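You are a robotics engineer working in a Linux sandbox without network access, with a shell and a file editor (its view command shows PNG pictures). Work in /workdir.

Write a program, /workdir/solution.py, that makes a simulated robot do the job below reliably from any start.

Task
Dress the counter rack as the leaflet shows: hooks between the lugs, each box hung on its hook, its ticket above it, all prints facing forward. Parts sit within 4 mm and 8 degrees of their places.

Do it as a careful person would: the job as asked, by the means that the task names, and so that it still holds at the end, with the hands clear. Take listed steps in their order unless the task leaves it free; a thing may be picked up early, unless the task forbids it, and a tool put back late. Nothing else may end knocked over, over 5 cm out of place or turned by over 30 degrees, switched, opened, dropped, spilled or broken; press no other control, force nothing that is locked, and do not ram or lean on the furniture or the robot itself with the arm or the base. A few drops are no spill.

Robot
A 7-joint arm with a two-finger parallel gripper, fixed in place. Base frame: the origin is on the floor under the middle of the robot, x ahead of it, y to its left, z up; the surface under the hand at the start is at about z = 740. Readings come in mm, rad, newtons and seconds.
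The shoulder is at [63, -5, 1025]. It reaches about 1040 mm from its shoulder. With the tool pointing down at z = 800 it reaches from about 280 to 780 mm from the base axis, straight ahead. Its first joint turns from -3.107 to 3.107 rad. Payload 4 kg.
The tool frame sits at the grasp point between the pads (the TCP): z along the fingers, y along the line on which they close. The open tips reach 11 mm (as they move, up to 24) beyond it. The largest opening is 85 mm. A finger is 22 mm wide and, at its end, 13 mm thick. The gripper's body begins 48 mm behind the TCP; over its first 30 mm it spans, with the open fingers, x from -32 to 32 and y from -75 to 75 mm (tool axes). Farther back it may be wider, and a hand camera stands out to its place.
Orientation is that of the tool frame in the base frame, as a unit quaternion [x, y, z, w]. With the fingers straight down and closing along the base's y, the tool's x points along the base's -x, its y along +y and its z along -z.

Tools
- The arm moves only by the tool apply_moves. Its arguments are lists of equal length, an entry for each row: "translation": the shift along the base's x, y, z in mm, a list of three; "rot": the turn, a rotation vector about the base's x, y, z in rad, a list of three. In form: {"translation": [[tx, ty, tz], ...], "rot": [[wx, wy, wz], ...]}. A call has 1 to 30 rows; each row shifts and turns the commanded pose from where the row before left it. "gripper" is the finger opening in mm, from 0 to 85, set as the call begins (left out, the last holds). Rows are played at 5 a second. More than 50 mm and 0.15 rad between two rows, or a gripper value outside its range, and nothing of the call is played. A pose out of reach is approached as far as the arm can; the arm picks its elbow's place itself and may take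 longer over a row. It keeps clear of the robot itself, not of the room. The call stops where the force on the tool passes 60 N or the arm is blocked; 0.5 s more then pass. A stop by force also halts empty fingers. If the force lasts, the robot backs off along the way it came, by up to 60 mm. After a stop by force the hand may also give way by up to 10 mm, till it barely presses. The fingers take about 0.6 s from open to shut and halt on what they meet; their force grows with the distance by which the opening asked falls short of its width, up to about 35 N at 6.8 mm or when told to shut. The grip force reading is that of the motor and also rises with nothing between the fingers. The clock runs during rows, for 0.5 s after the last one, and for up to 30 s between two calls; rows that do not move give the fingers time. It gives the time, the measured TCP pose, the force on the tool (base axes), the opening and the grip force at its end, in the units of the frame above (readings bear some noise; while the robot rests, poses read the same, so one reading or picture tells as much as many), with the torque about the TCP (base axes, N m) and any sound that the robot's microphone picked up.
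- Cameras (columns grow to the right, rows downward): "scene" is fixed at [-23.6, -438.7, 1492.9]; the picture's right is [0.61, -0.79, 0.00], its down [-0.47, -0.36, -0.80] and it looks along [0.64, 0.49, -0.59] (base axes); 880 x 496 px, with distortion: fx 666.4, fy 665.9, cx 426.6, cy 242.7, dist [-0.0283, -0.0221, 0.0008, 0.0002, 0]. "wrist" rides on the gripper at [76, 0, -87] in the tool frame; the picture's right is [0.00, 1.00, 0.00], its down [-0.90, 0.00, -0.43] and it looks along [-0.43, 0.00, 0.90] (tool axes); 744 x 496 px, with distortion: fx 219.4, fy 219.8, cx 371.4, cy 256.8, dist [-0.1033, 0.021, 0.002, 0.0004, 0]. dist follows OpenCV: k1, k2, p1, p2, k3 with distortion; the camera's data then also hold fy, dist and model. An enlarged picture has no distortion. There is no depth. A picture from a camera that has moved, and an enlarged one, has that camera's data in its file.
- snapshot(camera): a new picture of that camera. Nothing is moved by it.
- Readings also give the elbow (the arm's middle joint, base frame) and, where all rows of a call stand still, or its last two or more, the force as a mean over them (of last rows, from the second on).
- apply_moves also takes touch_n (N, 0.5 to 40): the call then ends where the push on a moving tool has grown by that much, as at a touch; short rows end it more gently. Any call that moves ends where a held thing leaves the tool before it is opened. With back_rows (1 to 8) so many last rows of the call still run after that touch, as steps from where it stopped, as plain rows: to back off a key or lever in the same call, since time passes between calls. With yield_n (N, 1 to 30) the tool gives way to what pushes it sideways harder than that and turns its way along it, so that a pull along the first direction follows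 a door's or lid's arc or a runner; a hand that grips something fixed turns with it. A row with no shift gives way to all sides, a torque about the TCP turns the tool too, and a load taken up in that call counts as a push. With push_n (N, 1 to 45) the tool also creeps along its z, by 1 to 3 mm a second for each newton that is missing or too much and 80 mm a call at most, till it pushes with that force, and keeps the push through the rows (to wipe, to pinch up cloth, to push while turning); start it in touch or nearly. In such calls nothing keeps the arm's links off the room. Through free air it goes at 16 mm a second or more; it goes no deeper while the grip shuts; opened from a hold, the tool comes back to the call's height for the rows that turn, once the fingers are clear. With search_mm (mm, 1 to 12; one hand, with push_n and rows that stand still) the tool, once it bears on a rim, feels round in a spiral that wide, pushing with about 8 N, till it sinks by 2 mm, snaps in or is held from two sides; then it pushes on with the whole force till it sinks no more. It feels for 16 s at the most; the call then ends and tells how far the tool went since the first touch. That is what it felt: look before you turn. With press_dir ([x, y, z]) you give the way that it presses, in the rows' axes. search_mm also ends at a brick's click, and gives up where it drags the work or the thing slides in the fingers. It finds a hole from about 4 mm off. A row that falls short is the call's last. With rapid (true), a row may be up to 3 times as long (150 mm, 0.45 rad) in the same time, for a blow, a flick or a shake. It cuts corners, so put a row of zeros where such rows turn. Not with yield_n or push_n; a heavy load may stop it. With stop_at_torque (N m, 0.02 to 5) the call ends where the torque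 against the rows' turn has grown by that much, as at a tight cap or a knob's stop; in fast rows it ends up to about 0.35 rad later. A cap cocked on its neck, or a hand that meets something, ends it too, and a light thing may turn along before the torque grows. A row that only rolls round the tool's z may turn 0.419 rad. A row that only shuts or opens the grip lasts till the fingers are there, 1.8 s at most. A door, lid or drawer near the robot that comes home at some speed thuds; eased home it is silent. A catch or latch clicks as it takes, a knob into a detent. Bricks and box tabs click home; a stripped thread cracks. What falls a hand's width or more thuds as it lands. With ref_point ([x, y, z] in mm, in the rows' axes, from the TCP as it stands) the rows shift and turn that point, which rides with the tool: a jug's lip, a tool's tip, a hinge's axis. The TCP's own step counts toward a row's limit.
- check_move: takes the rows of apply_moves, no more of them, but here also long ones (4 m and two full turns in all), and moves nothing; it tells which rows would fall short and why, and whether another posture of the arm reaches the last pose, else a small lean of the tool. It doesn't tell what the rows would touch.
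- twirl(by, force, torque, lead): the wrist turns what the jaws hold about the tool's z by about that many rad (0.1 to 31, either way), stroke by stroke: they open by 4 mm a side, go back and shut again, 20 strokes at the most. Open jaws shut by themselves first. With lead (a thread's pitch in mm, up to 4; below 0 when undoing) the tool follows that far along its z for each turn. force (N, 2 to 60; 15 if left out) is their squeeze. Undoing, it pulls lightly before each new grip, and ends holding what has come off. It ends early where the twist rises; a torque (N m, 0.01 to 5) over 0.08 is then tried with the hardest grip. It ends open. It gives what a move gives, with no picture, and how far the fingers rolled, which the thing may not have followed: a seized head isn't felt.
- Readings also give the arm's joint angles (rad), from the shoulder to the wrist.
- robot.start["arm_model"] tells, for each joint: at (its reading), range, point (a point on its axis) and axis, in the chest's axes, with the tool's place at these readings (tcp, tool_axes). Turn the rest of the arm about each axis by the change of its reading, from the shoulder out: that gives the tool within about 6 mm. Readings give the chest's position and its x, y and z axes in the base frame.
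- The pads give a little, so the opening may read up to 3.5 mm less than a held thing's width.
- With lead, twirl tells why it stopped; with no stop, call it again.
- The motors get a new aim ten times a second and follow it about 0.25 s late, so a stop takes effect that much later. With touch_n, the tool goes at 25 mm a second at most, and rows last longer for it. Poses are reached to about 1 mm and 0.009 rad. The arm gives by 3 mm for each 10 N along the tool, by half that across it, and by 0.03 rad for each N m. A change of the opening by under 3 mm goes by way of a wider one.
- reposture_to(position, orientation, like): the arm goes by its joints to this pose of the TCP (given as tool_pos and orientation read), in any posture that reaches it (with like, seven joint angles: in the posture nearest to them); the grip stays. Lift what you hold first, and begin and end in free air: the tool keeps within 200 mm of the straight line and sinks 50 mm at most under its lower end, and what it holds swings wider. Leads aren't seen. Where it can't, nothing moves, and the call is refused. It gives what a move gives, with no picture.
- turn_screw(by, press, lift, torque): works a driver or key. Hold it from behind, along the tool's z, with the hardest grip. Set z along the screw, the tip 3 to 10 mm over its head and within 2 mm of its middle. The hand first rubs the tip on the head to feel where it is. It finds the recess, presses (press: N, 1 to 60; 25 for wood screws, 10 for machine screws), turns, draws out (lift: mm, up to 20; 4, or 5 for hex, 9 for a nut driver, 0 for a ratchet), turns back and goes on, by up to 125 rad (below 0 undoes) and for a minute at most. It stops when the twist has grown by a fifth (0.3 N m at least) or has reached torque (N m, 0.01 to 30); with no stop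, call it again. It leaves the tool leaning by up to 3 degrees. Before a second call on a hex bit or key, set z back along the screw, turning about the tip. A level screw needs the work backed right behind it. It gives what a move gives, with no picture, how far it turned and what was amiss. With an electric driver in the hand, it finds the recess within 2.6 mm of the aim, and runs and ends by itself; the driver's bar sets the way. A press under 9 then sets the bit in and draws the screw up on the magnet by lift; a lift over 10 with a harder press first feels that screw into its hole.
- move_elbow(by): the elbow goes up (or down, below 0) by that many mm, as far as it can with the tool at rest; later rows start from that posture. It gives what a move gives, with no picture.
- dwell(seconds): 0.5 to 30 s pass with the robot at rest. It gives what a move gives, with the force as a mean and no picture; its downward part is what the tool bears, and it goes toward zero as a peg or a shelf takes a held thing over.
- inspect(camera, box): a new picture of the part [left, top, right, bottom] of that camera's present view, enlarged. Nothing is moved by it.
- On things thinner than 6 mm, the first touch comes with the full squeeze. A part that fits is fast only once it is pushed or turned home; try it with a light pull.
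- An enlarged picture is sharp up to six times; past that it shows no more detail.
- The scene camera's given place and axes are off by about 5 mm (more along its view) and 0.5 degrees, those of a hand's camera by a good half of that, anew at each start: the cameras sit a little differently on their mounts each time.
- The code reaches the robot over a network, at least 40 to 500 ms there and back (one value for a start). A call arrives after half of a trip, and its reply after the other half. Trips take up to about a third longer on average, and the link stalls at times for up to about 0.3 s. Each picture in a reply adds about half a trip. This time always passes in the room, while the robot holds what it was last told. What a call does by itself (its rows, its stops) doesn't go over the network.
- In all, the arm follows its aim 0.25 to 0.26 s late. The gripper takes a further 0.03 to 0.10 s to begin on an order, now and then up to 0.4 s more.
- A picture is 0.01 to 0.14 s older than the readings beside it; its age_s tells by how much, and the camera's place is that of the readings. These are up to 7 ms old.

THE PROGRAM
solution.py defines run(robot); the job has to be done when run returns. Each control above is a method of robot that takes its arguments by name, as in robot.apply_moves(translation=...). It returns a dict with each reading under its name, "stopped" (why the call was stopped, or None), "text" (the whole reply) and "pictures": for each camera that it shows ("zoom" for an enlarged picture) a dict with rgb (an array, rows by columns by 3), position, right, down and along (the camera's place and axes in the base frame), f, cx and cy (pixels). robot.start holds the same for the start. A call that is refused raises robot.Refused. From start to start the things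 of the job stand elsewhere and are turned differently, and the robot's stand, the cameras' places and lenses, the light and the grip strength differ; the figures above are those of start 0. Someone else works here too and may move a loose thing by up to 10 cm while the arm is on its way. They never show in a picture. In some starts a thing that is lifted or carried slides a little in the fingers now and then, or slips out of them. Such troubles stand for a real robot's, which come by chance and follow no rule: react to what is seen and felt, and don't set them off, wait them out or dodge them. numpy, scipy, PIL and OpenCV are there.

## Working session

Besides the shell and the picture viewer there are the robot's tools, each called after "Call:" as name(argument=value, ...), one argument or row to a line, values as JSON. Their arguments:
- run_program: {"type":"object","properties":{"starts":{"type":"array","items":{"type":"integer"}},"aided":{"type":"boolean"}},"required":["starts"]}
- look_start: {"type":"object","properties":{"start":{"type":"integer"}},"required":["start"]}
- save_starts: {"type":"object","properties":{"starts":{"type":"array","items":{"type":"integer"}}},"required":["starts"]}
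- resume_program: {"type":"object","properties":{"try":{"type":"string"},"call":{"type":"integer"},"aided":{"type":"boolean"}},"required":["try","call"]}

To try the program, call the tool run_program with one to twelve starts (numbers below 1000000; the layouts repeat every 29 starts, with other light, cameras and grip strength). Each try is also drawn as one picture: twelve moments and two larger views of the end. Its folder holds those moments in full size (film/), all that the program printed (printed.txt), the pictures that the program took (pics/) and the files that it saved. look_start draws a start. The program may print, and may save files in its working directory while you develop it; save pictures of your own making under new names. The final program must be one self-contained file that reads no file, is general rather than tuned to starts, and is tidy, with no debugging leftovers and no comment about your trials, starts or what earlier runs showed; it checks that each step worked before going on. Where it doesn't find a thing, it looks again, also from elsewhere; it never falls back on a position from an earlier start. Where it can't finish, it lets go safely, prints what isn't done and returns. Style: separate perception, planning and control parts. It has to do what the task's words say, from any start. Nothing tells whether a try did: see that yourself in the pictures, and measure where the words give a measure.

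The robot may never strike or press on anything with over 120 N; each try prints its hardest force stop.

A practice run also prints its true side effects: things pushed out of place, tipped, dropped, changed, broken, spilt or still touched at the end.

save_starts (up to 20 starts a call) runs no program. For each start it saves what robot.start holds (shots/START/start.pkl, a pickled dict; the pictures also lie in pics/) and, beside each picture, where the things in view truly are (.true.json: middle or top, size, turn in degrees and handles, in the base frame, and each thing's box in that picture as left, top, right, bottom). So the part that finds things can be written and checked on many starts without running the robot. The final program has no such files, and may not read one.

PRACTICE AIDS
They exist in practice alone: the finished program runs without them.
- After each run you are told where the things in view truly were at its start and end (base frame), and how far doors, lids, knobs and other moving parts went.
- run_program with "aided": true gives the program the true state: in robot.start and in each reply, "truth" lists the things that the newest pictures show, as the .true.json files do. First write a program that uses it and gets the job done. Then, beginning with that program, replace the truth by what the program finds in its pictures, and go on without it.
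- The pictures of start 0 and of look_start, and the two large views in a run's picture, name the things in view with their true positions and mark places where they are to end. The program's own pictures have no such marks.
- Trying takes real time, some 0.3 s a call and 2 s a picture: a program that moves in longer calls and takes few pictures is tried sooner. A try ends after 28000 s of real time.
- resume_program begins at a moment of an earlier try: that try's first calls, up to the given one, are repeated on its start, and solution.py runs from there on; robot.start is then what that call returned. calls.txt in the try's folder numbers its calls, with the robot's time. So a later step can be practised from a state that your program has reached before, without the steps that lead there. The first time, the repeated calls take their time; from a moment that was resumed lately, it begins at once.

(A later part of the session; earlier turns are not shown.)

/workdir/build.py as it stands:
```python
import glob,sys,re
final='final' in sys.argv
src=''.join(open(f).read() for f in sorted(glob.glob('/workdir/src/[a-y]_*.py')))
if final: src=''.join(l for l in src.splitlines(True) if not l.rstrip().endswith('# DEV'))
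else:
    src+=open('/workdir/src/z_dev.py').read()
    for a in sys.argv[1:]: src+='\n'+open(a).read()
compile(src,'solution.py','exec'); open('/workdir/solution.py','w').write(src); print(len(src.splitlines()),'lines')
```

```bash
cd /workdir; cat src/o_job.py src/z_dev.py
```

```text
# ======================================================================================
# Control: handling the parts
# ======================================================================================

class Handler:
    """Picks parts up and puts them on the rack.  `hand` is the held part's pose in the tool frame."""

    def __init__(self, pilot, lookout):
        self.pilot, self.lookout = pilot, lookout
        self.arm, self.scene, self.planner = pilot.arm, pilot.scene, pilot.planner
        self.part = self.hand = self.width = None

    def tool_for(self, place):
        return place @ inverse(self.hand)

    def carry(self, places, proceed=lambda: True):
        tools = [self.tool_for(place) for place in places]
        return self.pilot.travel(tools + [backed_off(tools[-1])], proceed)

    def hold(self, hand):
        self.hand = between_pads(hand, self.part.shape)
        self.arm.width, self.arm.load = self.width, placed(self.part.shape.blocks, self.hand)

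    def pick(self, part, transfer):
        arm, scene = self.arm, self.scene
        grasp, lifted = part.place @ transfer.tool, scene.way_out(part)[0] @ transfer.tool
        self.pilot.travel([backed_off(grasp), grasp, lifted])
        arm.grip(self.planner.opening(transfer.width, grasp, scene.obstacles(part)))
        self.lookout.confirm(part)
        grasp = part.place @ transfer.tool
        arm.go(grasp @ pose(50 * DOWN), speed=60.0)
        try:
            if not arm.feel(grasp, speed=25.0) and apart(arm.tool, grasp)[0] > 4:
                raise Trouble(f"something is in the way of the {part.name}")
            self.lookout.confirm(part)
            self.close_on(part, transfer)
        except Trouble:
            arm.move(backed_off(arm.tool), speed=60.0)
            raise
        way = [self.tool_for(place @ inverse(part.place) @ arm.tool @ self.hand) for place in scene.way_out(part)]
        part.lose()
        arm.go(*way[-2::-1], speed=40.0)
        self.measure()

    def close_on(self, part, transfer):
        arm, grasp = self.arm, part.place @ transfer.tool
        opening = arm.gap
        flat = part.kind == "ticket" and abs(part.place[2, 1]) > 0.95 and part.middle()[2] < TABLE_Z + 25
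        if apart(arm.tool, grasp)[0] > 0.8 and not arm.stopped:
            arm.feel(grasp, speed=10.0)
        if flat:
            arm.grip(transfer.width + 6)
            arm.feel(shifted(grasp, 5 * DOWN), speed=6.0)
        hand = inverse(arm.tool) @ part.place
        arm.grip(0, **({"push_n": 2.0, "press_dir": DOWN.tolist()} if flat else {}))
        arm.grip(0)
        if abs(arm.gap - transfer.width) > 4:
            arm.grip(opening)
            part.lose()
            raise Trouble(f"the fingers did not close on the {part.name}")
        self.part, self.width = part, transfer.width
        self.hold(hand)

    def measure(self, hook=None):
        """See how the part sits in the hand now and, in the same picture, where the hook for it is."""
        arm, part, scene = self.arm, self.part, self.scene
        points = apply(arm.tool @ self.hand, corners_of(part.shape.blocks))
        view = arm.picture(points if hook is None else np.vstack([points, hook.blocks()[0].corners()]))
        shape, fits = part.shape.pinched(inverse(self.hand), self.width), []
        for sigma in ((0.4, 1.0, 5.0, 0.04, 0.012, 0.012), (0.4, 6.0, 8.0, 0.2, 0.02, 0.02)):
            guess = Guess(view.tool @ self.hand, pad_frame(view.tool, self.width), sigma)
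            fits.append(refine(shape, [view], guess, scene.blocks()))
            show(part, [view], fits[-1], guess.place, "held")  # DEV
            if fits[-1].worth > 1.4:
                break
        fit = max(fits, key=lambda fit: fit.worth)
        if not fit.sure:
            raise Trouble(f"the {part.name} sits oddly in the fingers")
        self.hold(inverse(view.tool) @ fit.place)
        if hook is not None:
            place = scene.dipped(hook) if scene.boxes[hook.seat].done else hook.place
            fit = self.lookout.fit(hook, [view], place, 0.7, 0.15, 0.008, 0.008, placed(arm.load, view.tool))
            hook.place = fit.place if fit.sure else place

    def height_over(self, place):
        return (inverse(place) @ self.arm.tool @ self.hand)[2, 3]

    def hang_hook(self, aside):
        """Lower the hook over the bar, with its long front plate as a guide; true once it is felt to rest there."""
        arm, goal = self.arm, self.scene.goal(self.part) @ pose(aside)
        by_the_sides = self.width == HEAD_WIDTH
        arm.settle(self.tool_for(goal @ pose((0, -1.5, PLATE + 6))), 0.8)
        if not arm.feel(self.tool_for(goal @ pose((0, -1.5, 26)))):
            return False
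        arm.settle(self.tool_for(goal @ pose((0, 0, 24))))
        arm.feel(self.tool_for(goal @ pose(11 * DOWN)), speed=10.0, force=5.0)
        log("  HOOK height", self.height_over(goal), bool(arm.stopped))  # DEV
        return -8.0 < self.height_over(goal) < (9.0 if by_the_sides else 3.0)

    def hang_box(self, aside):
        """Pass the box's tab along the prong and lower it; true if nothing stopped it."""
        tools = [self.tool_for(place @ pose(np.take(aside, (0, 2, 1)) * 2)) for place in self.scene.way_in(self.part)]
        self.arm.settle(tools[0], 1.0)
        if not self.arm.feel(*tools[1:-1]):
            return False
        self.arm.feel(self.tool_for(self.scene.way_in(self.part)[-1] @ pose(1.5 * DOWN)), speed=8.0)
        return True

    def slot_ticket(self, aside):
        """Lower the ticket's tongue into the hook's slot and set it down against the slot's front wall,
        where it cannot tip forward, and toward its place along the bar; true once it is down."""
        arm, slot = self.arm, self.scene.way_in(self.part)[-1]
        goal = slot @ pose(0.7 * np.array(aside))
        arm.settle(self.tool_for(goal @ pose((TONGUE + 4) * UP)), 0.4)
        arm.feel(self.tool_for(goal @ pose(3 * UP)), speed=8.0)
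        log("  TICKET height", self.height_over(goal))  # DEV
        if self.height_over(goal) > 8.0:
            return False
        along = np.clip((inverse(slot) @ self.scene.goal(self.part))[0, 3], -0.7, 0.7)
        goal = slot @ pose((along, -1.0, 0), 0.03 * LEFT)
        arm.go(self.tool_for(goal @ pose(3 * UP)), speed=10.0)
        arm.feel(self.tool_for(goal @ pose(2.5 * DOWN)), speed=8.0)
        log("  TICKET down", self.height_over(goal), self.scene.rack[:3, :3].T @ arm.reply["contact_force"])  # DEV
        return self.height_over(goal) < 2.0

    def put_on_rack(self):
        part, scene = self.part, self.scene
        put = {"hook": self.hang_hook, "box": self.hang_box, "ticket": self.slot_ticket}[part.kind]
        if not self.carry(scene.way_in(part), self.lookout.rack_stands):
            self.lookout.find_rack()
            self.carry(scene.way_in(part))
        for aside in ((0, 0, 0), (0, 0, 0), (1.5, 0, 0), (-1.5, 0, 0), (0, -1, 0), (0, 1, 0)):
            self.measure(None if part.kind == "hook" else scene.hooks[part.seat])
            if put(aside):
                return self.lookout.check(part, self.let_go())
            self.arm.go(self.tool_for(scene.way_in(part)[0]), speed=30.0)
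        raise Trouble(f"the {part.name} does not go into its place")

    def set_down(self, way):
        """Put the held part down on the table, by feel.  A ticket falls over there and has to be sought."""
        part, rest = self.part, way[-1]
        self.carry([shifted(rest, 45 * UP), shifted(rest, 3 * UP)])
        self.arm.feel(self.tool_for(shifted(rest, (2 if part.kind == "ticket" else 8) * DOWN)), speed=15.0)
        part.place = self.let_go()
        if part.kind == "ticket":
            part.lose()
        else:
            self.lookout.confirm(part)

    def drag(self, part, drag):
        """Press the shut fingers on a part and draw it along.  It has to be sought afterwards."""
        arm, above = self.arm, shifted(drag.tool, 6 * UP)
        arm.grip(0)
        self.pilot.travel([backed_off(above), above, shifted(above, drag.shift)])
        self.lookout.confirm(part)
        part.lose()
        if arm.feel(above, speed=25.0) and not arm.feel(shifted(drag.tool, 8 * DOWN), speed=8.0, force=3.0):
            arm.move(shifted(arm.tool, drag.shift), speed=20.0, push_n=5.0, press_dir=DOWN.tolist())
            part.last_seen = shifted(part.last_seen, drag.shift)
        clear = shifted(arm.tool, max(above[2, 3] - arm.tool[2, 3], 0) * UP)
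        arm.go(clear, backed_off(clear), speed=60.0)

    def let_go(self):
        """Open the fingers and draw the hand back.  Gives the place at which the part was let go."""
        arm, place = self.arm, self.arm.tool @ self.hand
        arm.grip(self.planner.opening(self.width, arm.tool, self.scene.obstacles()))
        self.part.last_seen, self.part = place, None
        arm.go(backed_off(arm.tool), speed=60.0)
        return place

    def free_hand(self):
        """After trouble: set down what is still in the fingers, or note where it was lost."""
        arm, part = self.arm, self.part
        if part is None:
            return
        try:
            if arm.gap > 1.5:
                self.set_down(self.planner.put_down(part, inverse(self.hand), self.width))
        finally:
            if self.part is not None:
                part.last_seen, self.part = arm.tool @ self.hand, None
                if arm.gap > 1.5:
                    arm.feel(shifted(arm.tool, (arm.tool[2, 3] - TABLE_Z) * DOWN), speed=25.0)
                    arm.grip(arm.gap + OPENINGS[0])
                    arm.move(backed_off(arm.tool), speed=60.0)


# ======================================================================================
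# The job
# ======================================================================================

ROUND, MOST_TRIES = 5, 20   # a part is tried so often before the others get their turn, and so often in all


class Job:
    def __init__(self, robot):
        self.scene = Scene()
        self.pilot = Pilot(Arm(robot), self.scene)
        self.lookout = Lookout(self.pilot)
        self.handler = Handler(self.pilot, self.lookout)
        watch(self)  # DEV

    def due(self):
        """The parts of the leaflet's next step (hooks, boxes, tickets): those begun first, then the nearest."""
        scene, shoulder = self.scene, self.pilot.arm.kinematics.shoulder
        for parts in (scene.hooks, scene.boxes, scene.tickets):
            parts = [part for part in parts if not part.done and part.tries < MOST_TRIES
                     and (part.kind == "hook" or scene.hooks[part.seat].done)]
            if parts:
                return sorted(parts, key=lambda part: (
                    part.tries // ROUND, -part.tries,
                    np.inf if part.place is None else np.linalg.norm(part.middle() - shoulder)))
        return []

    def choose(self, parts):
        """The first of these parts that is in sight and can be got at, and its next move."""
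        planner = self.pilot.planner
        for part in parts:
            move = None if part.place is None else planner.transfer(part) or planner.drag(part)
            if move is not None:
                part.tries += 1
                return part, move
            log("NO GRIP", part.name, part.place is not None and where(self.scene, part.place))  # DEV
        for part in parts:
            part.tries += ROUND
        raise Trouble("out of sight or out of reach: " + ", ".join(part.name for part in parts))

    def handle(self, part, move):
        log("PART", part.name, where(self.scene, part.place), describe(move))  # DEV
        if isinstance(move, Drag):
            self.handler.drag(part, move)
        elif move.rest:
            self.handler.pick(part, move)
            self.handler.set_down(move.rest)
        else:
            self.handler.pick(part, move)
            self.handler.put_on_rack()

    def recover(self):
        """Free the hand and look anew."""
        with contextlib.suppress(Trouble):
            self.handler.free_hand()
        with contextlib.suppress(Trouble):
            self.lookout.survey()

    def work(self):
        self.lookout.find_rack()
        self.lookout.survey()
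        for _ in range(3):
            while parts := self.due():
                try:
                    part, move = self.choose(parts)
                    self.handle(part, move)
                    if part.place is None:
                        self.lookout.survey()
                except Trouble as trouble:
                    print(f"Looking again: {trouble}")
                    log("TROUBLE", trouble)  # DEV
                    self.recover()
            with contextlib.suppress(Trouble):
                self.lookout.check_rack()
            if not self.due():
                break

    def finish(self):
        """Leave the hand empty and clear of the rack, and tell what is not done."""
        with contextlib.suppress(Trouble):
            self.handler.free_hand()
        with contextlib.suppress(Trouble):
            if self.scene.rack is not None:
                self.lookout.stand_back()
        undone = [part.name for part in self.scene.parts if not part.done]
        print("Not done: " + ", ".join(undone) if undone else "The rack is dressed.")


def run(robot):
    job = Job(robot)
    try:
        job.work()
    except Trouble as trouble:
        print(f"Giving up: {trouble}")
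    finally:
        job.finish()
        report(job)  # DEV


import pickle, time, traceback
np.set_printoptions(suppress=True, precision=2, linewidth=200)
LOG = open("log.txt", "w")
COUNT = [0]
JOB = [None]
T0 = time.time()
NAMES = {"hook": "display hook", "ticket": "hook ticket", "red box": "crayon box", "green box": "chalk box", "blue box": "paper clip box"}
def log(*a):
    print(*a, file=LOG, flush=True)
def watch(job): JOB[0] = job
def note(kind, arm, goal, extra):
    r = arm.reply; S = JOB[0].scene
    at = arm.tool[:3, 3] if S.rack is None else apply(inverse(S.rack), arm.tool[:3, 3])
    skip = ('t','tool_pos','orientation','contact_force','mean force','wrist_torque','finger_gap','grasp_force','joint angles','elbow','chest position','chest axes',"joints allow a turn about the tool's z of")
    log(f"      {kind} t={r['t']} at {at.round(1)} miss {(arm.tool[:3,3]-goal[:3,3]).round(1)} {np.linalg.norm(turn_between(arm.tool,goal)):.3f} F {np.array(r['contact_force'])} gap {arm.gap} {extra or '' if isinstance(extra,dict) else extra} {arm.stopped or ''}",
        *[l for l in r['text'].split('\n') if l.split(':')[0] not in skip and l != arm.stopped and not l.startswith('stopped')])
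def keep_picture(view, picture, arm):
    COUNT[0] += 1
    view.n = COUNT[0]; view.truth = getattr(arm, 'seen', None)
    S = JOB[0].scene
    p = dict(picture); p['rgb'] = cv2.imencode('.jpg', picture['rgb'], [cv2.IMWRITE_JPEG_QUALITY, 97, cv2.IMWRITE_JPEG_SAMPLING_FACTOR, cv2.IMWRITE_JPEG_SAMPLING_FACTOR_444])[1]
    with open("views.pkl", "ab") as f:
        pickle.dump(dict(n=COUNT[0], pic=p, correction=arm.correction, grey=arm.grey, tool=view.tool, gap=arm.gap, truth=view.truth, rack=S.rack,
                         places={t.name: t.place for t in S.things}, hand=JOB[0].handler.hand), f)
    log(f"      picture {COUNT[0]} f={picture['f']:.0f} real {time.time()-T0:.0f}")
def keep_fit(shape, views, guess, blockers, leeways):
    with open("refits.pkl", "ab") as f:
        pickle.dump(dict(marks=shape.marks if shape is not RACK else None, pics=[getattr(v, 'n', 0) for v in views], guess=(guess.place, guess.frame, guess.sigma), blockers=[(b.frame, b.half) for b in blockers], leeways=leeways), f)
def rel(a, b):
    d = inverse(a) @ b
    return f"{d[:3,3].round(1)} {np.degrees(turn_between(np.eye(4), d)).round(1)}"
def where(S, place):
    p = inverse(S.rack) @ place
    return f"{p[:3,3].round(0)} yaw {np.degrees(bearing(p[:3,0])):.0f} down {-p[2,:3].round(2)}"
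def centre_of(thing, place):
    c = corners_of(thing.shape.blocks)
    return apply(place, (0, -31.8, -8.5) if thing.kind == 'hook' else (c.min(0) + c.max(0)) / 2)
def show(thing, views, fit, place, tag="fit"):
    c = centre_of(thing, fit.place); err = ''
    T = [t for v in views for t in (v.truth or []) if t['name'] == NAMES.get(thing.name, NAMES.get(thing.kind, thing.name))]
    if T:
        t = min(T, key=lambda t: np.linalg.norm(t['centre'] - c))
        err = f"TRUE err {(JOB[0].scene.rack[:3,:3].T @ (c - t['centre'])).round(1)} tilt {np.degrees(np.arccos(np.clip(fit.place[2,2],-1,1))):.0f}/{t['tilt']}"
    log(f"    {tag} {thing.name} pics {[v.n for v in views]} score {fit.score:.2f} sup {fit.support:.2f} moved {rel(place, fit.place)} {err}")
    with open("fits.pkl", "ab") as f:
        pickle.dump(dict(tag=tag, name=thing.name, pics=[v.n for v in views], place=fit.place, guess=place, score=fit.score), f)
def rack_error(views, place):
    T = [t for v in views for t in (v.truth or []) if 'rack' in t['name']]
    if not T: return ''
    S = JOB[0].scene; R = S.rack[:3, :3].T
    return f"TRUE err fit {(R @ (apply(place, (0, -22.5, 95)) - T[0]['centre'])).round(1)} kept {(R @ (apply(S.rack, (0, -22.5, 95)) - T[0]['centre'])).round(1)}"
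def describe(transfer):
    if isinstance(transfer, Drag):
        R = JOB[0].scene.rack[:3, :3].T
        return f"DRAG by {(R @ transfer.shift).round()} z {R @ transfer.tool[:3, 2]} x {R @ transfer.tool[:3, 0]}"
    tool = transfer.tool; x = abs(tool[0, 1]) > .5; z = tool[:3, 2]
    lean = np.degrees(np.arctan2(z[1] if x else z[0], -z[2])); side = np.sign((np.cross(tool[:3, 0], z))[0 if x else 1]) * (-1 if x else 1)
    return f"{'xy'[1-int(x)]}{lean:+.0f}{'+' if side>0 else '-'} tip {apply(tool,(0,0,tip_reach(transfer.width))).round(1)} " + (f"REST {where(JOB[0].scene, transfer.rest[-1])}" if transfer.rest else '')
def report(job):
    log("END", job.pilot.arm.reply['t'], f"real {time.time()-T0:.0f}", [(p.name, p.tries) for p in job.scene.parts if p.tries != 1 or not p.done])
    if job.scene.rack is not None:
        with open("end.pkl", "wb") as f: pickle.dump(dict(rack=job.scene.rack, places={t.name: t.place for t in job.scene.things}), f)
```

```bash
cd /workdir; python3 build.py; cat tmp/ev.py
```

```text
2040 lines
# true end state (from the last pictures' truth of aided runs) in the rack's frame, against the nominal places
import sys; sys.path.insert(0,'/workdir')
from dev import *
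load(globals(),'e')
def last_truth(run):
    out=[]
    with open(f'/workdir/runs/{run}/views.pkl','rb') as f:
        while True:
            try: d=pickle.load(f)
            except EOFError: break
            out.append(d['truth'] or [])
    return [t for T in out[::-1][:7] for t in T], [t for T in out for t in T if 'rack' in t['name']]
NOM={'display hook':(-31.8,177.0),'hook ticket':(0,213.5),'crayon box':(-36.5,110.5),'chalk box':(-36.5,114.5),'paper clip box':(-36.5,123.5)}
def report(T,rack):
    seen={}
    for t in T:
        if t['name'] in NOM:
            p=apply(inverse(rack),t['centre']); i=round(p[0]/90)
            d=p-(90*i,*NOM[t['name']]); yaw=np.degrees(wrap(np.radians(t['yaw'])-bearing(rack[:3,0])))
            seen.setdefault((t['name'].split()[-1],i),f"{d[0]:+.1f},{d[1]:+.1f},{d[2]:+.1f}={np.linalg.norm(d):.1f} y{yaw:+.0f} t{t.get('tilt','')}")
    for k in ('hook','box','ticket'): print('  ',k[:3],' | '.join(v for (n,i),v in sorted(seen.items()) if n==k))
if __name__=='__main__':
    for run in sys.argv[1:]:
        run=os.path.basename(run); T,R=last_truth(run); print(run)
        report(T,tpose(R[-1],(0,22.5,-95)))
```

Call:
run_program(
  starts=[59,32,33,36],
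)

```text
start 59: the program ran to its end; ended at 990 s after 419 calls; force stops 0; side effects: none; picture: runs/027_start59/film.png
truly, at the start (base frame, mm): display hook middle [314.0, 561.0, 787.0], turned -40.0 degrees; crayon box middle [554.0, 121.0, 797.0], turned -55.0 degrees; hook ticket middle [694.0, 151.0, 770.0], turned -37.0 degrees; display hook middle [356.0, 526.0, 787.0], turned -40.0 degrees; chalk box middle [415.0, 287.0, 793.0], turned -121.0 degrees; hook ticket middle [714.0, 178.0, 770.0], turned -37.0 degrees; display hook middle [397.0, 491.0, 787.0], turned -40.0 degrees; paper clip box middle [511.0, 180.0, 784.0], turned -39.0 degrees; hook ticket middle [671.0, 120.0, 770.0], turned -37.0 degrees; ticket holder middle [693.0, 150.0, 749.0], turned -37.0 degrees
truly, at the end (base frame, mm): display hook middle [513.0, 420.0, 915.0], turned -45.0 degrees; crayon box middle [509.0, 416.0, 849.0], turned -44.0 degrees; hook ticket middle [533.0, 441.0, 954.0], turned -45.0 degrees; display hook middle [640.0, 293.0, 915.0], turned -45.0 degrees; chalk box middle [571.0, 353.0, 853.0], turned -45.0 degrees; hook ticket middle [596.0, 378.0, 954.0], turned -45.0 degrees; display hook middle [575.0, 357.0, 915.0], turned -45.0 degrees; paper clip box middle [636.0, 289.0, 862.0], turned -45.0 degrees; hook ticket middle [660.0, 313.0, 954.0], turned -45.0 degrees; counter rack middle [582.0, 363.0, 835.0], turned -45.0 degrees; ticket holder middle [692.0, 150.0, 749.0], turned -36.0 degrees
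The rack is dressed.

start 32: the program ran to its end; ended at 1048 s after 486 calls; force stops 0; side effects: none; picture: runs/027_start32/film.png
truly, at the start (base frame, mm): display hook middle [148.0, 502.0, 787.0], turned -35.0 degrees; crayon box middle [511.0, 74.0, 797.0], turned -58.0 degrees; hook ticket middle [657.0, 187.0, 770.0], turned -13.0 degrees; display hook middle [193.0, 471.0, 787.0], turned -35.0 degrees; chalk box middle [274.0, 255.0, 793.0], turned -51.0 degrees; hook ticket middle [665.0, 220.0, 770.0], turned -13.0 degrees; display hook middle [237.0, 441.0, 787.0], turned -35.0 degrees; paper clip box middle [333.0, 284.0, 784.0], turned -132.0 degrees; hook ticket middle [648.0, 149.0, 770.0], turned -13.0 degrees; hook holder middle [204.0, 487.0, 768.0], turned -35.0 degrees; number two tile middle [-33.0, 571.0, 776.0], turned -45.0 degrees; number five tile middle [-70.0, 607.0, 776.0], turned -45.0 degrees; number one tile middle [-1.0, 640.0, 776.0], turned -45.0 degrees; number nine tile middle [-37.0, 677.0, 776.0], turned -45.0 degrees
truly, at the end (base frame, mm): display hook middle [370.0, 420.0, 915.0], turned -45.0 degrees; crayon box middle [367.0, 417.0, 849.0], turned -44.0 degrees; hook ticket middle [391.0, 442.0, 954.0], turned -45.0 degrees; display hook middle [434.0, 357.0, 915.0], turned -45.0 degrees; chalk box middle [430.0, 353.0, 853.0], turned -45.0 degrees; hook ticket middle [454.0, 378.0, 954.0], turned -46.0 degrees; display hook middle [498.0, 293.0, 915.0], turned -45.0 degrees; paper clip box middle [495.0, 290.0, 862.0], turned -45.0 degrees; hook ticket middle [518.0, 314.0, 954.0], turned -45.0 degrees; counter rack middle [441.0, 363.0, 835.0], turned -45.0 degrees; hook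 holder middle [204.0, 487.0, 768.0], turned -34.0 degrees
A view is left out: a move was cut short: None
Looking again: a part slipped from the fingers
The rack is dressed.

start 33: the program ran to its end; ended at 736 s after 376 calls; force stops 0; side effects: none; picture: runs/027_start33/film.png
truly, at the start (base frame, mm): display hook middle [610.0, -492.0, 787.0], turned 163.0 degrees; crayon box middle [101.0, -448.0, 797.0], turned -171.0 degrees; hook ticket middle [27.0, -693.0, 770.0], turned -171.0 degrees; display hook middle [559.0, -477.0, 787.0], turned 163.0 degrees; chalk box middle [419.0, -471.0, 793.0], turned -118.0 degrees; hook ticket middle [32.0, -726.0, 770.0], turned -171.0 degrees; display hook middle [507.0, -461.0, 787.0], turned 163.0 degrees; paper clip box middle [210.0, -461.0, 784.0], turned 158.0 degrees; hook ticket middle [21.0, -655.0, 770.0], turned -171.0 degrees
truly, at the end (base frame, mm): display hook middle [205.0, -609.0, 915.0], turned 180.0 degrees; crayon box middle [386.0, -604.0, 849.0], turned 180.0 degrees; hook ticket middle [385.0, -638.0, 954.0], turned 179.0 degrees; display hook middle [295.0, -609.0, 915.0], turned 180.0 degrees; chalk box middle [295.0, -604.0, 853.0], turned 179.0 degrees; hook ticket middle [296.0, -639.0, 954.0], turned 180.0 degrees; display hook middle [386.0, -609.0, 915.0], turned 180.0 degrees; paper clip box middle [205.0, -603.0, 862.0], turned 180.0 degrees; hook ticket middle [206.0, -639.0, 954.0], turned 180.0 degrees; counter rack middle [295.0, -618.0, 835.0], turned 180.0 degrees; hook holder middle [553.0, -496.0, 768.0], turned 163.0 degrees
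The rack is dressed.

start 36: the program ran to its end; ended at 804 s after 388 calls; force stops 0; side effects: none; picture: runs/027_start36/film.png
truly, at the start (base frame, mm): display hook middle [496.0, 515.0, 787.0], turned -124.0 degrees; crayon box middle [504.0, 41.0, 797.0], turned 135.0 degrees; hook ticket middle [625.0, -77.0, 770.0], turned -119.0 degrees; display hook middle [466.0, 470.0, 787.0], turned -124.0 degrees; chalk box middle [444.0, 215.0, 793.0], turned -77.0 degrees; hook ticket middle [654.0, -93.0, 770.0], turned -119.0 degrees; display hook middle [436.0, 425.0, 787.0], turned -124.0 degrees; paper clip box middle [407.0, 104.0, 784.0], turned -93.0 degrees; hook ticket middle [591.0, -58.0, 770.0], turned -119.0 degrees; hook holder middle [482.0, 459.0, 768.0], turned -124.0 degrees; counter rack middle [618.0, 195.0, 835.0], turned -90.0 degrees
truly, at the end (base frame, mm): display hook middle [609.0, 105.0, 915.0], turned -90.0 degrees; crayon box middle [604.0, 285.0, 849.0], turned -90.0 degrees; hook ticket middle [638.0, 285.0, 954.0], turned -90.0 degrees; display hook middle [609.0, 195.0, 915.0], turned -90.0 degrees; chalk box middle [605.0, 195.0, 853.0], turned -90.0 degrees; hook ticket middle [638.0, 196.0, 954.0], turned -90.0 degrees; display hook middle [609.0, 285.0, 915.0], turned -90.0 degrees; paper clip box middle [604.0, 105.0, 862.0], turned -90.0 degrees; hook ticket middle [639.0, 105.0, 954.0], turned -90.0 degrees; counter rack middle [618.0, 195.0, 835.0], turned -90.0 degrees; hook holder middle [482.0, 459.0, 768.0], turned -124.0 degrees
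The rack is dressed.
```

```bash
cd /workdir; grep "^PART\|^TROUBLE\|^NO GRIP\|^DROP\|^END" runs/027_start59/log.txt | cut -c1-170; echo; grep "^PART\|^TROUBLE\|^NO GRIP\|^DROP\|^END\|REFUS\|LOST" runs/027_start32/log.txt | cut -c1-170; grep -n "miss \[[^]]*[0-9][0-9]\.[0-9]" runs/027_start32/log.txt | cut -c1-220 | head -20
```

```text
PART middle hook [-224.  -32.   56.] yaw 5 down [ 0.   -0.01 -1.  ] y+23+ tip [  4.6   0.  -11.1] 
PART right hook [-278.  -36.   57.] yaw 5 down [ 0.   -0.01 -1.  ] y+23+ tip [  4.6   0.  -11.1] 
PART left hook [-332.  -41.   56.] yaw 5 down [ 0.   -0.01 -1.  ] y+0+ tip [  0.   0. -14.] 
PART green box [ -65. -195.   80.] yaw -76 down [ 0.  0. -1.] x+23+ tip [  0.    3.8 -31.2] 
PART blue box [  79. -202.   62.] yaw 6 down [ 0.  0. -1.] y+0- tip [  0.   0. -33.] REST [-220. -200.   62.] yaw -90 down [-0. -0. -1.]
PART blue box [-222. -200.   62.] yaw -90 down [ 0. -0. -1.] x+23+ tip [  0.    3.8 -31.2] 
PART red box [ 152. -213.   88.] yaw -11 down [ 0. -0. -1.] x+11+ tip [  0.    2.  -31.8] 
PART blue ticket [ 235. -132.   19.] yaw 9 down [ 0.   -0.04 -1.  ] x+23+ tip [0.  4.2 9.8] 
PART red ticket [229. -95.  19.] yaw 9 down [ 0.    0.05 -1.  ] x+23+ tip [0.  4.2 9.8] 
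PART green ticket [224. -60.  19.] yaw 9 down [-0.   -0.04 -1.  ] x+23+ tip [0.  4.2 9.8] 
END 989.6 real 1183 [('blue box', 2)]

  REFUSED [ 1.32  0.25 -0.34  1.55  0.29  1.2  -0.94] [ 1.85 -0.05 -0.34  1.87  0.37  1.44 -1.57]
PART right hook [-205.  -80.   56.] yaw 11 down [-0.   -0.01 -1.  ] y+0+ tip [  0.   0. -14.] 
PART middle hook [-258.  -90.   56.] yaw 11 down [ 0.   -0.01 -1.  ] y+0+ tip [  0.   0. -14.] 
PART left hook [-311. -100.   56.] yaw 10 down [ 0.01 -0.01 -1.  ] y+0+ tip [  0.   0. -14.] 
PART green box [ -41. -217.   80.] yaw -6 down [ 0.  0. -1.] x+11+ tip [  0.    2.  -31.8] 
PART blue box [ -20. -154.   62.] yaw -87 down [-0.  0. -1.] x+23+ tip [  0.    3.8 -31.2] 
PART blue box [ 91. -49. 138.] yaw 1 down [ 0.    0.04 -1.  ] x+23+ tip [  0.    3.8 -31.2] 
PART red box [ 255. -177.   88.] yaw -13 down [-0. -0. -1.] x+11+ tip [  0.    2.  -31.8] 
      LOST t=583.7 at [  85.7 -125.4  226.1] miss [0. 0. 0.] 0.000 F [-0.5 -0.5  0.9] gap 0.0  the held thing left the tool; the commanded pose is now the measured one he
TROUBLE a part slipped from the fingers
PART red box [ 159. -137.   88.] yaw -10 down [-0.  0. -1.] x+11+ tip [  0.    2.  -31.8] 
PART blue ticket [298. -27.  18.] yaw 32 down [ 0.   -0.04 -1.  ] x+23+ tip [0.  4.2 9.8] 
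PART red ticket [278.   5.  18.] yaw 32 down [ 0.    0.05 -1.  ] x+23+ tip [0.  4.2 9.8] 
PART green ticket [260.  34.  18.] yaw 32 down [ 0.01 -0.05 -1.  ] x+23+ tip [0.  4.2 9.8] 
END 1048.1 real 1229 [('red box', 2), ('blue box', 2)]
34:      move t=98.2 at [-254.5 -378.5  337.6] miss [ 3.2 26.9 -2.2] 0.043 F [-0.2 -1.   0.7] gap 85.5   out of reach, approached as far as the arm can: row 9 (row 9: the arm would meet the robot's body; short by 9.0 mm 
35:      move t=99.2 at [-254.6 -378.3  337.5] miss [ 3.3 27.2 -2.3] 0.045 F [ 0.3 -0.2  0.1] gap 85.5   out of reach, approached as far as the arm can: row 1 (row 1: the arm would meet the robot's body; short by 28.0 mm
99:      move t=237.9 at [ 89.5   0.3 199.5] miss [ 1.1 -0.6 10.9] 0.008 F [0.1 0.1 0.2] gap 15.0 {'touch_n': 5.0} stopped in row 16: the force on the tool changed by as much as was asked; the commanded pose now lies on 
137:      move t=293.4 at [  0.    0.5 195. ] miss [ 0.6  0.2 11.1] 0.008 F [-0.3  0.3  0.5] gap 14.8 {'touch_n': 5.0} stopped in row 15: the force on the tool changed by as much as was asked; the commanded pose now lies
172:      move t=345.3 at [-90.6   0.2 194.9] miss [ 0.3  0.  11.5] 0.005 F [0.3 1.1 1.1] gap 14.7 {'touch_n': 5.0} stopped in row 14: the force on the tool changed by as much as was asked; the commanded pose now lies on
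504:      move t=888.3 at [ -0.3  -9.1 243.7] miss [-1.1 -0.9 10.2] 0.007 F [-0.8 -0.6  0.8] gap 54.2 {'touch_n': 4.0} stopped in row 5: the force on the tool changed by as much as was asked; the commanded pose now lies 
```

View /workdir/runs/027_start32/film.png

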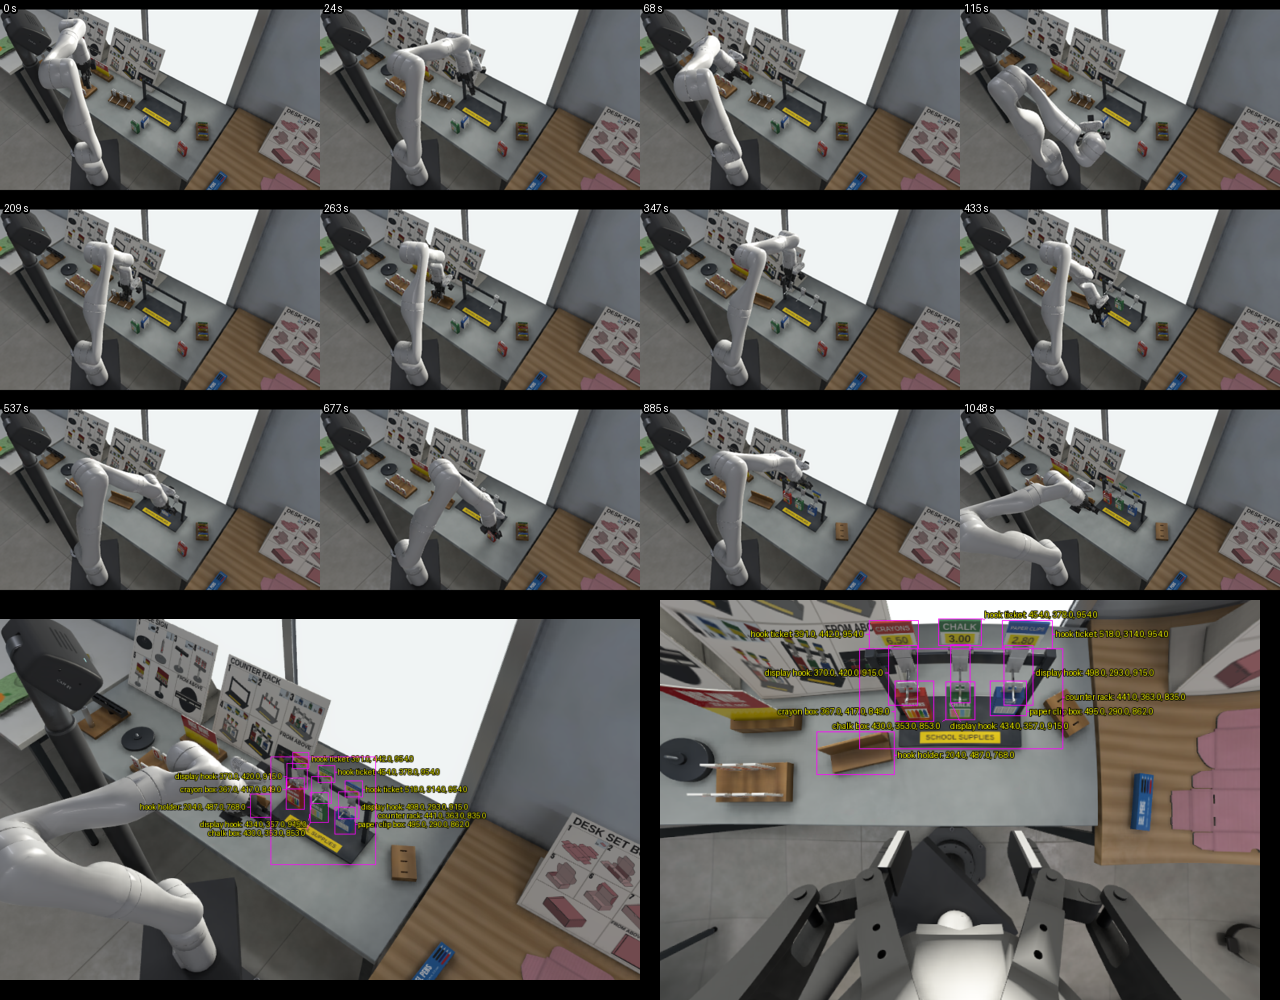

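```bash
cd /workdir; awk '/PART blue box \[ -20/,/PART red box \[ 159/' runs/027_start32/log.txt | grep -v "picture\|swing" | cut -c1-200 | head -70
```

```text
PART blue box [ -20. -154.   62.] yaw -87 down [-0.  0. -1.] x+23+ tip [  0.    3.8 -31.2] 
      move t=406.2 at [ -0.7 -53.5 212.6] miss [ 0.3 -0.1  0.8] 0.003 F [ 0.1 -0.2  0.4] gap 66.3  
      move t=416.0 at [ -50.5 -157.2  113.1] miss [-0.9 -1.  -0.9] 0.006 F [ 0.1 -0.6  0.4] gap 66.3  
      grip t=417.5 at [ -50.5 -157.4  113.5] miss [0. 0. 0.] 0.000 F [1.1 0.3 0.5] gap 68.2 68.0 
    fit blue box pics [35] score 0.93 sup 0.85 moved [ 0.  -1.4  0. ] [-0. -0.  0.] 
      move t=421.1 at [ -44.4 -155.3   95.2] miss [ 0.3  0.3 -0.3] 0.006 F [ 0.6 -0.4  0.5] gap 68.2  
      move t=423.9 at [ -25.3 -153.2   50.1] miss [1.  1.  0.7] 0.005 F [-0.6 -0.9 -0.3] gap 68.2 {'touch_n': 4.0} 
    fit blue box pics [36] score 0.69 sup 0.77 moved [-0.1  0.6 -0. ] [ 0.   0.  -0.1] 
   tint blue box 36 1 0.17 0.6 -0.06
      move t=427.3 at [ -24.5 -154.8   50. ] miss [-0.1 -0.2  0.6] 0.005 F [-0.3 -0.6  0. ] gap 68.2 {'touch_n': 4.0} 
      grip t=429.2 at [ -24.5 -154.5   49.3] miss [0. 0. 0.] 0.000 F [-0.7 -0.2 -0.5] gap 51.1 0 
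      grip t=430.8 at [ -24.5 -154.5   49.3] miss [0. 0. 0.] 0.000 F [-0.3 -0.1 -0.7] gap 51.1 0 
      move t=431.9 at [ -24.5 -155.5   64.3] miss [-0.7 -0.6  0. ] 0.000 F [-0.4 -0.2 -0.3] gap 51.1  
    held blue box pics [37] score 0.65 sup 0.82 moved [-0.  -0.  -0.5] [ 0.6 -0.1  0.1] 
      move t=436.4 at [ -25.  -156.7  200.1] miss [-1.3 -0.7  1. ] 0.000 F [ 0.  -0.6 -1.3] gap 51.1  
  RACK again 0.83 0.97 [-0.3  0.1  0.1] [-0.   0.   0.1] 
      move t=450.6 at [ 91.3 -85.8 136.9] miss [0.7 0.3 0. ] 0.002 F [0.3 0.2 0. ] gap 51.1  
    held blue box pics [39] score 0.76 sup 0.89 moved [-0.2  0.5  1. ] [ 0.3 -0.   0.1] 
    fit right hook pics [39] score 0.68 sup 0.96 moved [ 0.3  0.5 -0.2] [ 0.7 -0.2 -0. ] 
      move t=454.2 at [ 90.8 -86.2 134.5] miss [-0.3  0.5 -0.3] 0.011 F [-0.5  0.7 -0.1] gap 51.1  
      move t=455.2 at [ 92.4 -86.2 134.5] miss [ 0.8 -0.6 -0.3] 0.007 F [ 0.3  0.4 -0.3] gap 51.1  
      move t=456.2 at [ 91.5 -87.1 135.1] miss [-0.5 -0.7  0.3] 0.005 F [-0.8 -0.6 -1. ] gap 51.1  
      move t=459.3 at [ 90.7 -41.3 132.9] miss [0.3 0.9 0.3] 0.005 F [0.4 0.  1.3] gap 51.1 {'touch_n': 4.0} 
      move t=461.0 at [ 91.6 -41.5 131.1] miss [0.8 0.2 5.5] 0.004 F [ 0.1 -1.1  1.9] gap 51.1 {'touch_n': 4.0} stopped in row 5: the force on the tool changed by as much as was asked; the commanded p
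      grip t=462.8 at [ 91.  -41.5 131. ] miss [0. 0. 0.] 0.000 F [-1.   0.5  0.8] gap 67.8 68.0 
      move t=464.7 at [ 91.8 -67.3 196. ] miss [ 0.7 -0.8 -0.1] 0.000 F [ 0.1 -0.3 -0.1] gap 67.8  
    fit blue box pics [40] score 0.34 sup 0.34 moved [-1.1 -1.1 -0.5] [-1.8  1.8  0.2] 
    fit blue box pics [40] score 0.84 sup 0.86 moved [ -0.5 -13.4  -4.6] [0.  0.4 0.3] 
  JUDGE blue box 0.84 misfit 4.35 [  1.1 -13.9  -0.8] [0.2 0.4 0.2]
      move t=468.7 at [ 90.2 -67.6 240. ] miss [-1.   0.5 -0.6] 0.000 F [-0.4  0.3  0.1] gap 67.8  
      move t=500.0 at [ 176.5 -195.5  232.9] miss [-0.6  0.1 -1.2] 0.003 F [-0.5  0.1 -0.3] gap 67.8  
    fit blue box pics [41, 42] score 0.79 sup 0.84 moved [ -0.7 -12.3  -5.1] [-2.3  0.3  0.8] 
   tint blue box 41 -1 0.4 1.0 0.87
   tint blue box 42 -1 0.57 1.0 0.99
  JUDGE blue box 0.79 misfit 4.24 [  0.9 -12.8  -1.3] [-2.1  0.2  0.6]
PART blue box [ 91. -49. 138.] yaw 1 down [ 0.    0.04 -1.  ] x+23+ tip [  0.    3.8 -31.2] 
      move t=513.5 at [ 91.  -77.5 192. ] miss [0.1 0.6 0.5] 0.011 F [-0.7 -0.6  0.1] gap 67.8  
      grip t=515.0 at [ 91.  -77.4 191.9] miss [0. 0. 0.] 0.000 F [-0.5  0.5 -0.1] gap 67.8 68.0 
    fit blue box pics [43] score 0.92 sup 0.95 moved [ 0.1 -0.9  0.3] [-0.6 -0.1 -0.4] 
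      move t=518.6 at [ 90.5 -71.2 172.2] miss [-0.2  0.7 -1.1] 0.009 F [ 0.1  0.2 -0.3] gap 67.8  
      move t=521.3 at [ 92.7 -55.8 127.6] miss [ 0.5 -2.   1.3] 0.004 F [ 0.4 -0.7  0.7] gap 67.8 {'touch_n': 4.0} 
    fit blue box pics [44] score 0.76 sup 0.88 moved [ 0.  -0.5  0.6] [ 1.7 -0.1  0. ] 
   tint blue box 44 1 0.2 0.81 0.1
      move t=525.0 at [ 91.1 -55.3 126. ] miss [-0.3 -0.5 -0.8] 0.005 F [-0.5 -0.2  0. ] gap 67.8 {'touch_n': 4.0} 
      grip t=526.8 at [ 91.  -55.2 126.2] miss [0. 0. 0.] 0.000 F [-0.5  0.6 -0.1] gap 51.3 0 
      grip t=528.3 at [ 91.  -55.2 126.2] miss [0. 0. 0.] 0.000 F [0.  0.1 1.2] gap 51.3 0 
      move t=530.3 at [ 91.6 -86.8 134.4] miss [-0.1 -0.4  0.4] 0.000 F [-0.6 -0.1 -0.4] gap 51.3  
    held blue box pics [45] score 0.72 sup 0.84 moved [ 0.2 -0.4 -1. ] [-0.   0.7  0.1] 
      move t=534.3 at [  90.2 -104.6  196.2] miss [-1.2  1.1  0.3] 0.003 F [ 0.1  0.  -0.1] gap 51.3  
  RACK again 0.82 0.98 [-0.1  0.2  0.1] [-0.  0.  0.] 
      move t=540.0 at [ 90.5 -84.8 135.8] miss [0.3 1.6 1.1] 0.006 F [ 0.1 -0.1 -1. ] gap 51.3  
    held blue box pics [47] score 0.77 sup 0.89 moved [0.  0.4 0. ] [0.3 0.5 0.1] 
    fit right hook pics [47] score 0.67 sup 0.94 moved [-0.5  0.1  0. ] [ 0.1  0.1 -0.1] 
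      move t=543.6 at [ 90.7 -86.8 134.3] miss [-0.3 -0.2 -0.3] 0.005 F [-0.7 -1.   0. ] gap 51.3  
      move t=546.8 at [ 90.5 -42.8 131.7] miss [-0.4 -0.3 -0.8] 0.005 F [ 0.7  0.5 -0.5] gap 51.3 {'touch_n': 4.0} 
      move t=548.4 at [ 90.9 -41.9 126.5] miss [ 0.5 -0.   1. ] 0.005 F [-0.2 -0.6  1.4] gap 51.3 {'touch_n': 4.0} 
      grip t=550.1 at [ 91.1 -41.9 125.5] miss [0. 0. 0.] 0.000 F [-0.9  0.8 -0.2] gap 68.0 68.0 
      move t=552.1 at [ 91.4 -68.9 189.9] miss [-0.2 -0.7 -0.5] 0.002 F [-0.5  0.6  0. ] gap 68.0  
    fit blue box pics [48] score 0.88 sup 0.97 moved [-0.1  0.3  0.7] [1.  0.7 0.1] 
  JUDGE blue box 0.88 misfit 0.22 [ 0.8 -0.6 -0. ] [1.1 0.6 0.4]
PART red box [ 255. -177.   88.] yaw -13 down [-0. -0. -1.] x+11+ tip [  0.    2.  -31.8] 
      move t=557.5 at [ 91.9 -67.7 204.6] miss [ 0.7  0.8 -0.2] 0.002 F [-0.3 -0.9  0.2] gap 68.0  
      move t=560.7 at [ 250.8 -191.5  143.9] miss [ 0.3  0.9 -0.3] 0.005 F [-0.2  0.  -0.5] gap 68.0  
      grip t=562.3 at [ 250.7 -191.6  144.2] miss [0. 0. 0.] 0.000 F [ 0.6 -0.6  0.2] gap 70.2 70.0 
    fit red box pics [49] score 0.82 sup 0.85 moved [-0.3 -0.6 -0. ] [ 0.   0.  -0.1] 
   tint red box 49 1 0.18 0.64 0.09
      move t=565.9 at [ 251.7 -189.1  124.1] miss [ 0.   0.  -0.5] 0.005 F [-0.2  0.8  0.5] gap 70.2  
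      move t=568.7 at [ 253.9 -180.5   74.3] miss [-0.7 -0.6 -1.2] 0.005 F [ 0.3 -0.1 -0.3] gap 70.2 {'touch_n': 4.0} 
    fit red box pics [50] score 0.87 sup 0.88 moved [-0.2 -0.  -0. ] [ 0.   0.  -0.1] 
   tint red box 50 1 0.36 1.0 0.02
```

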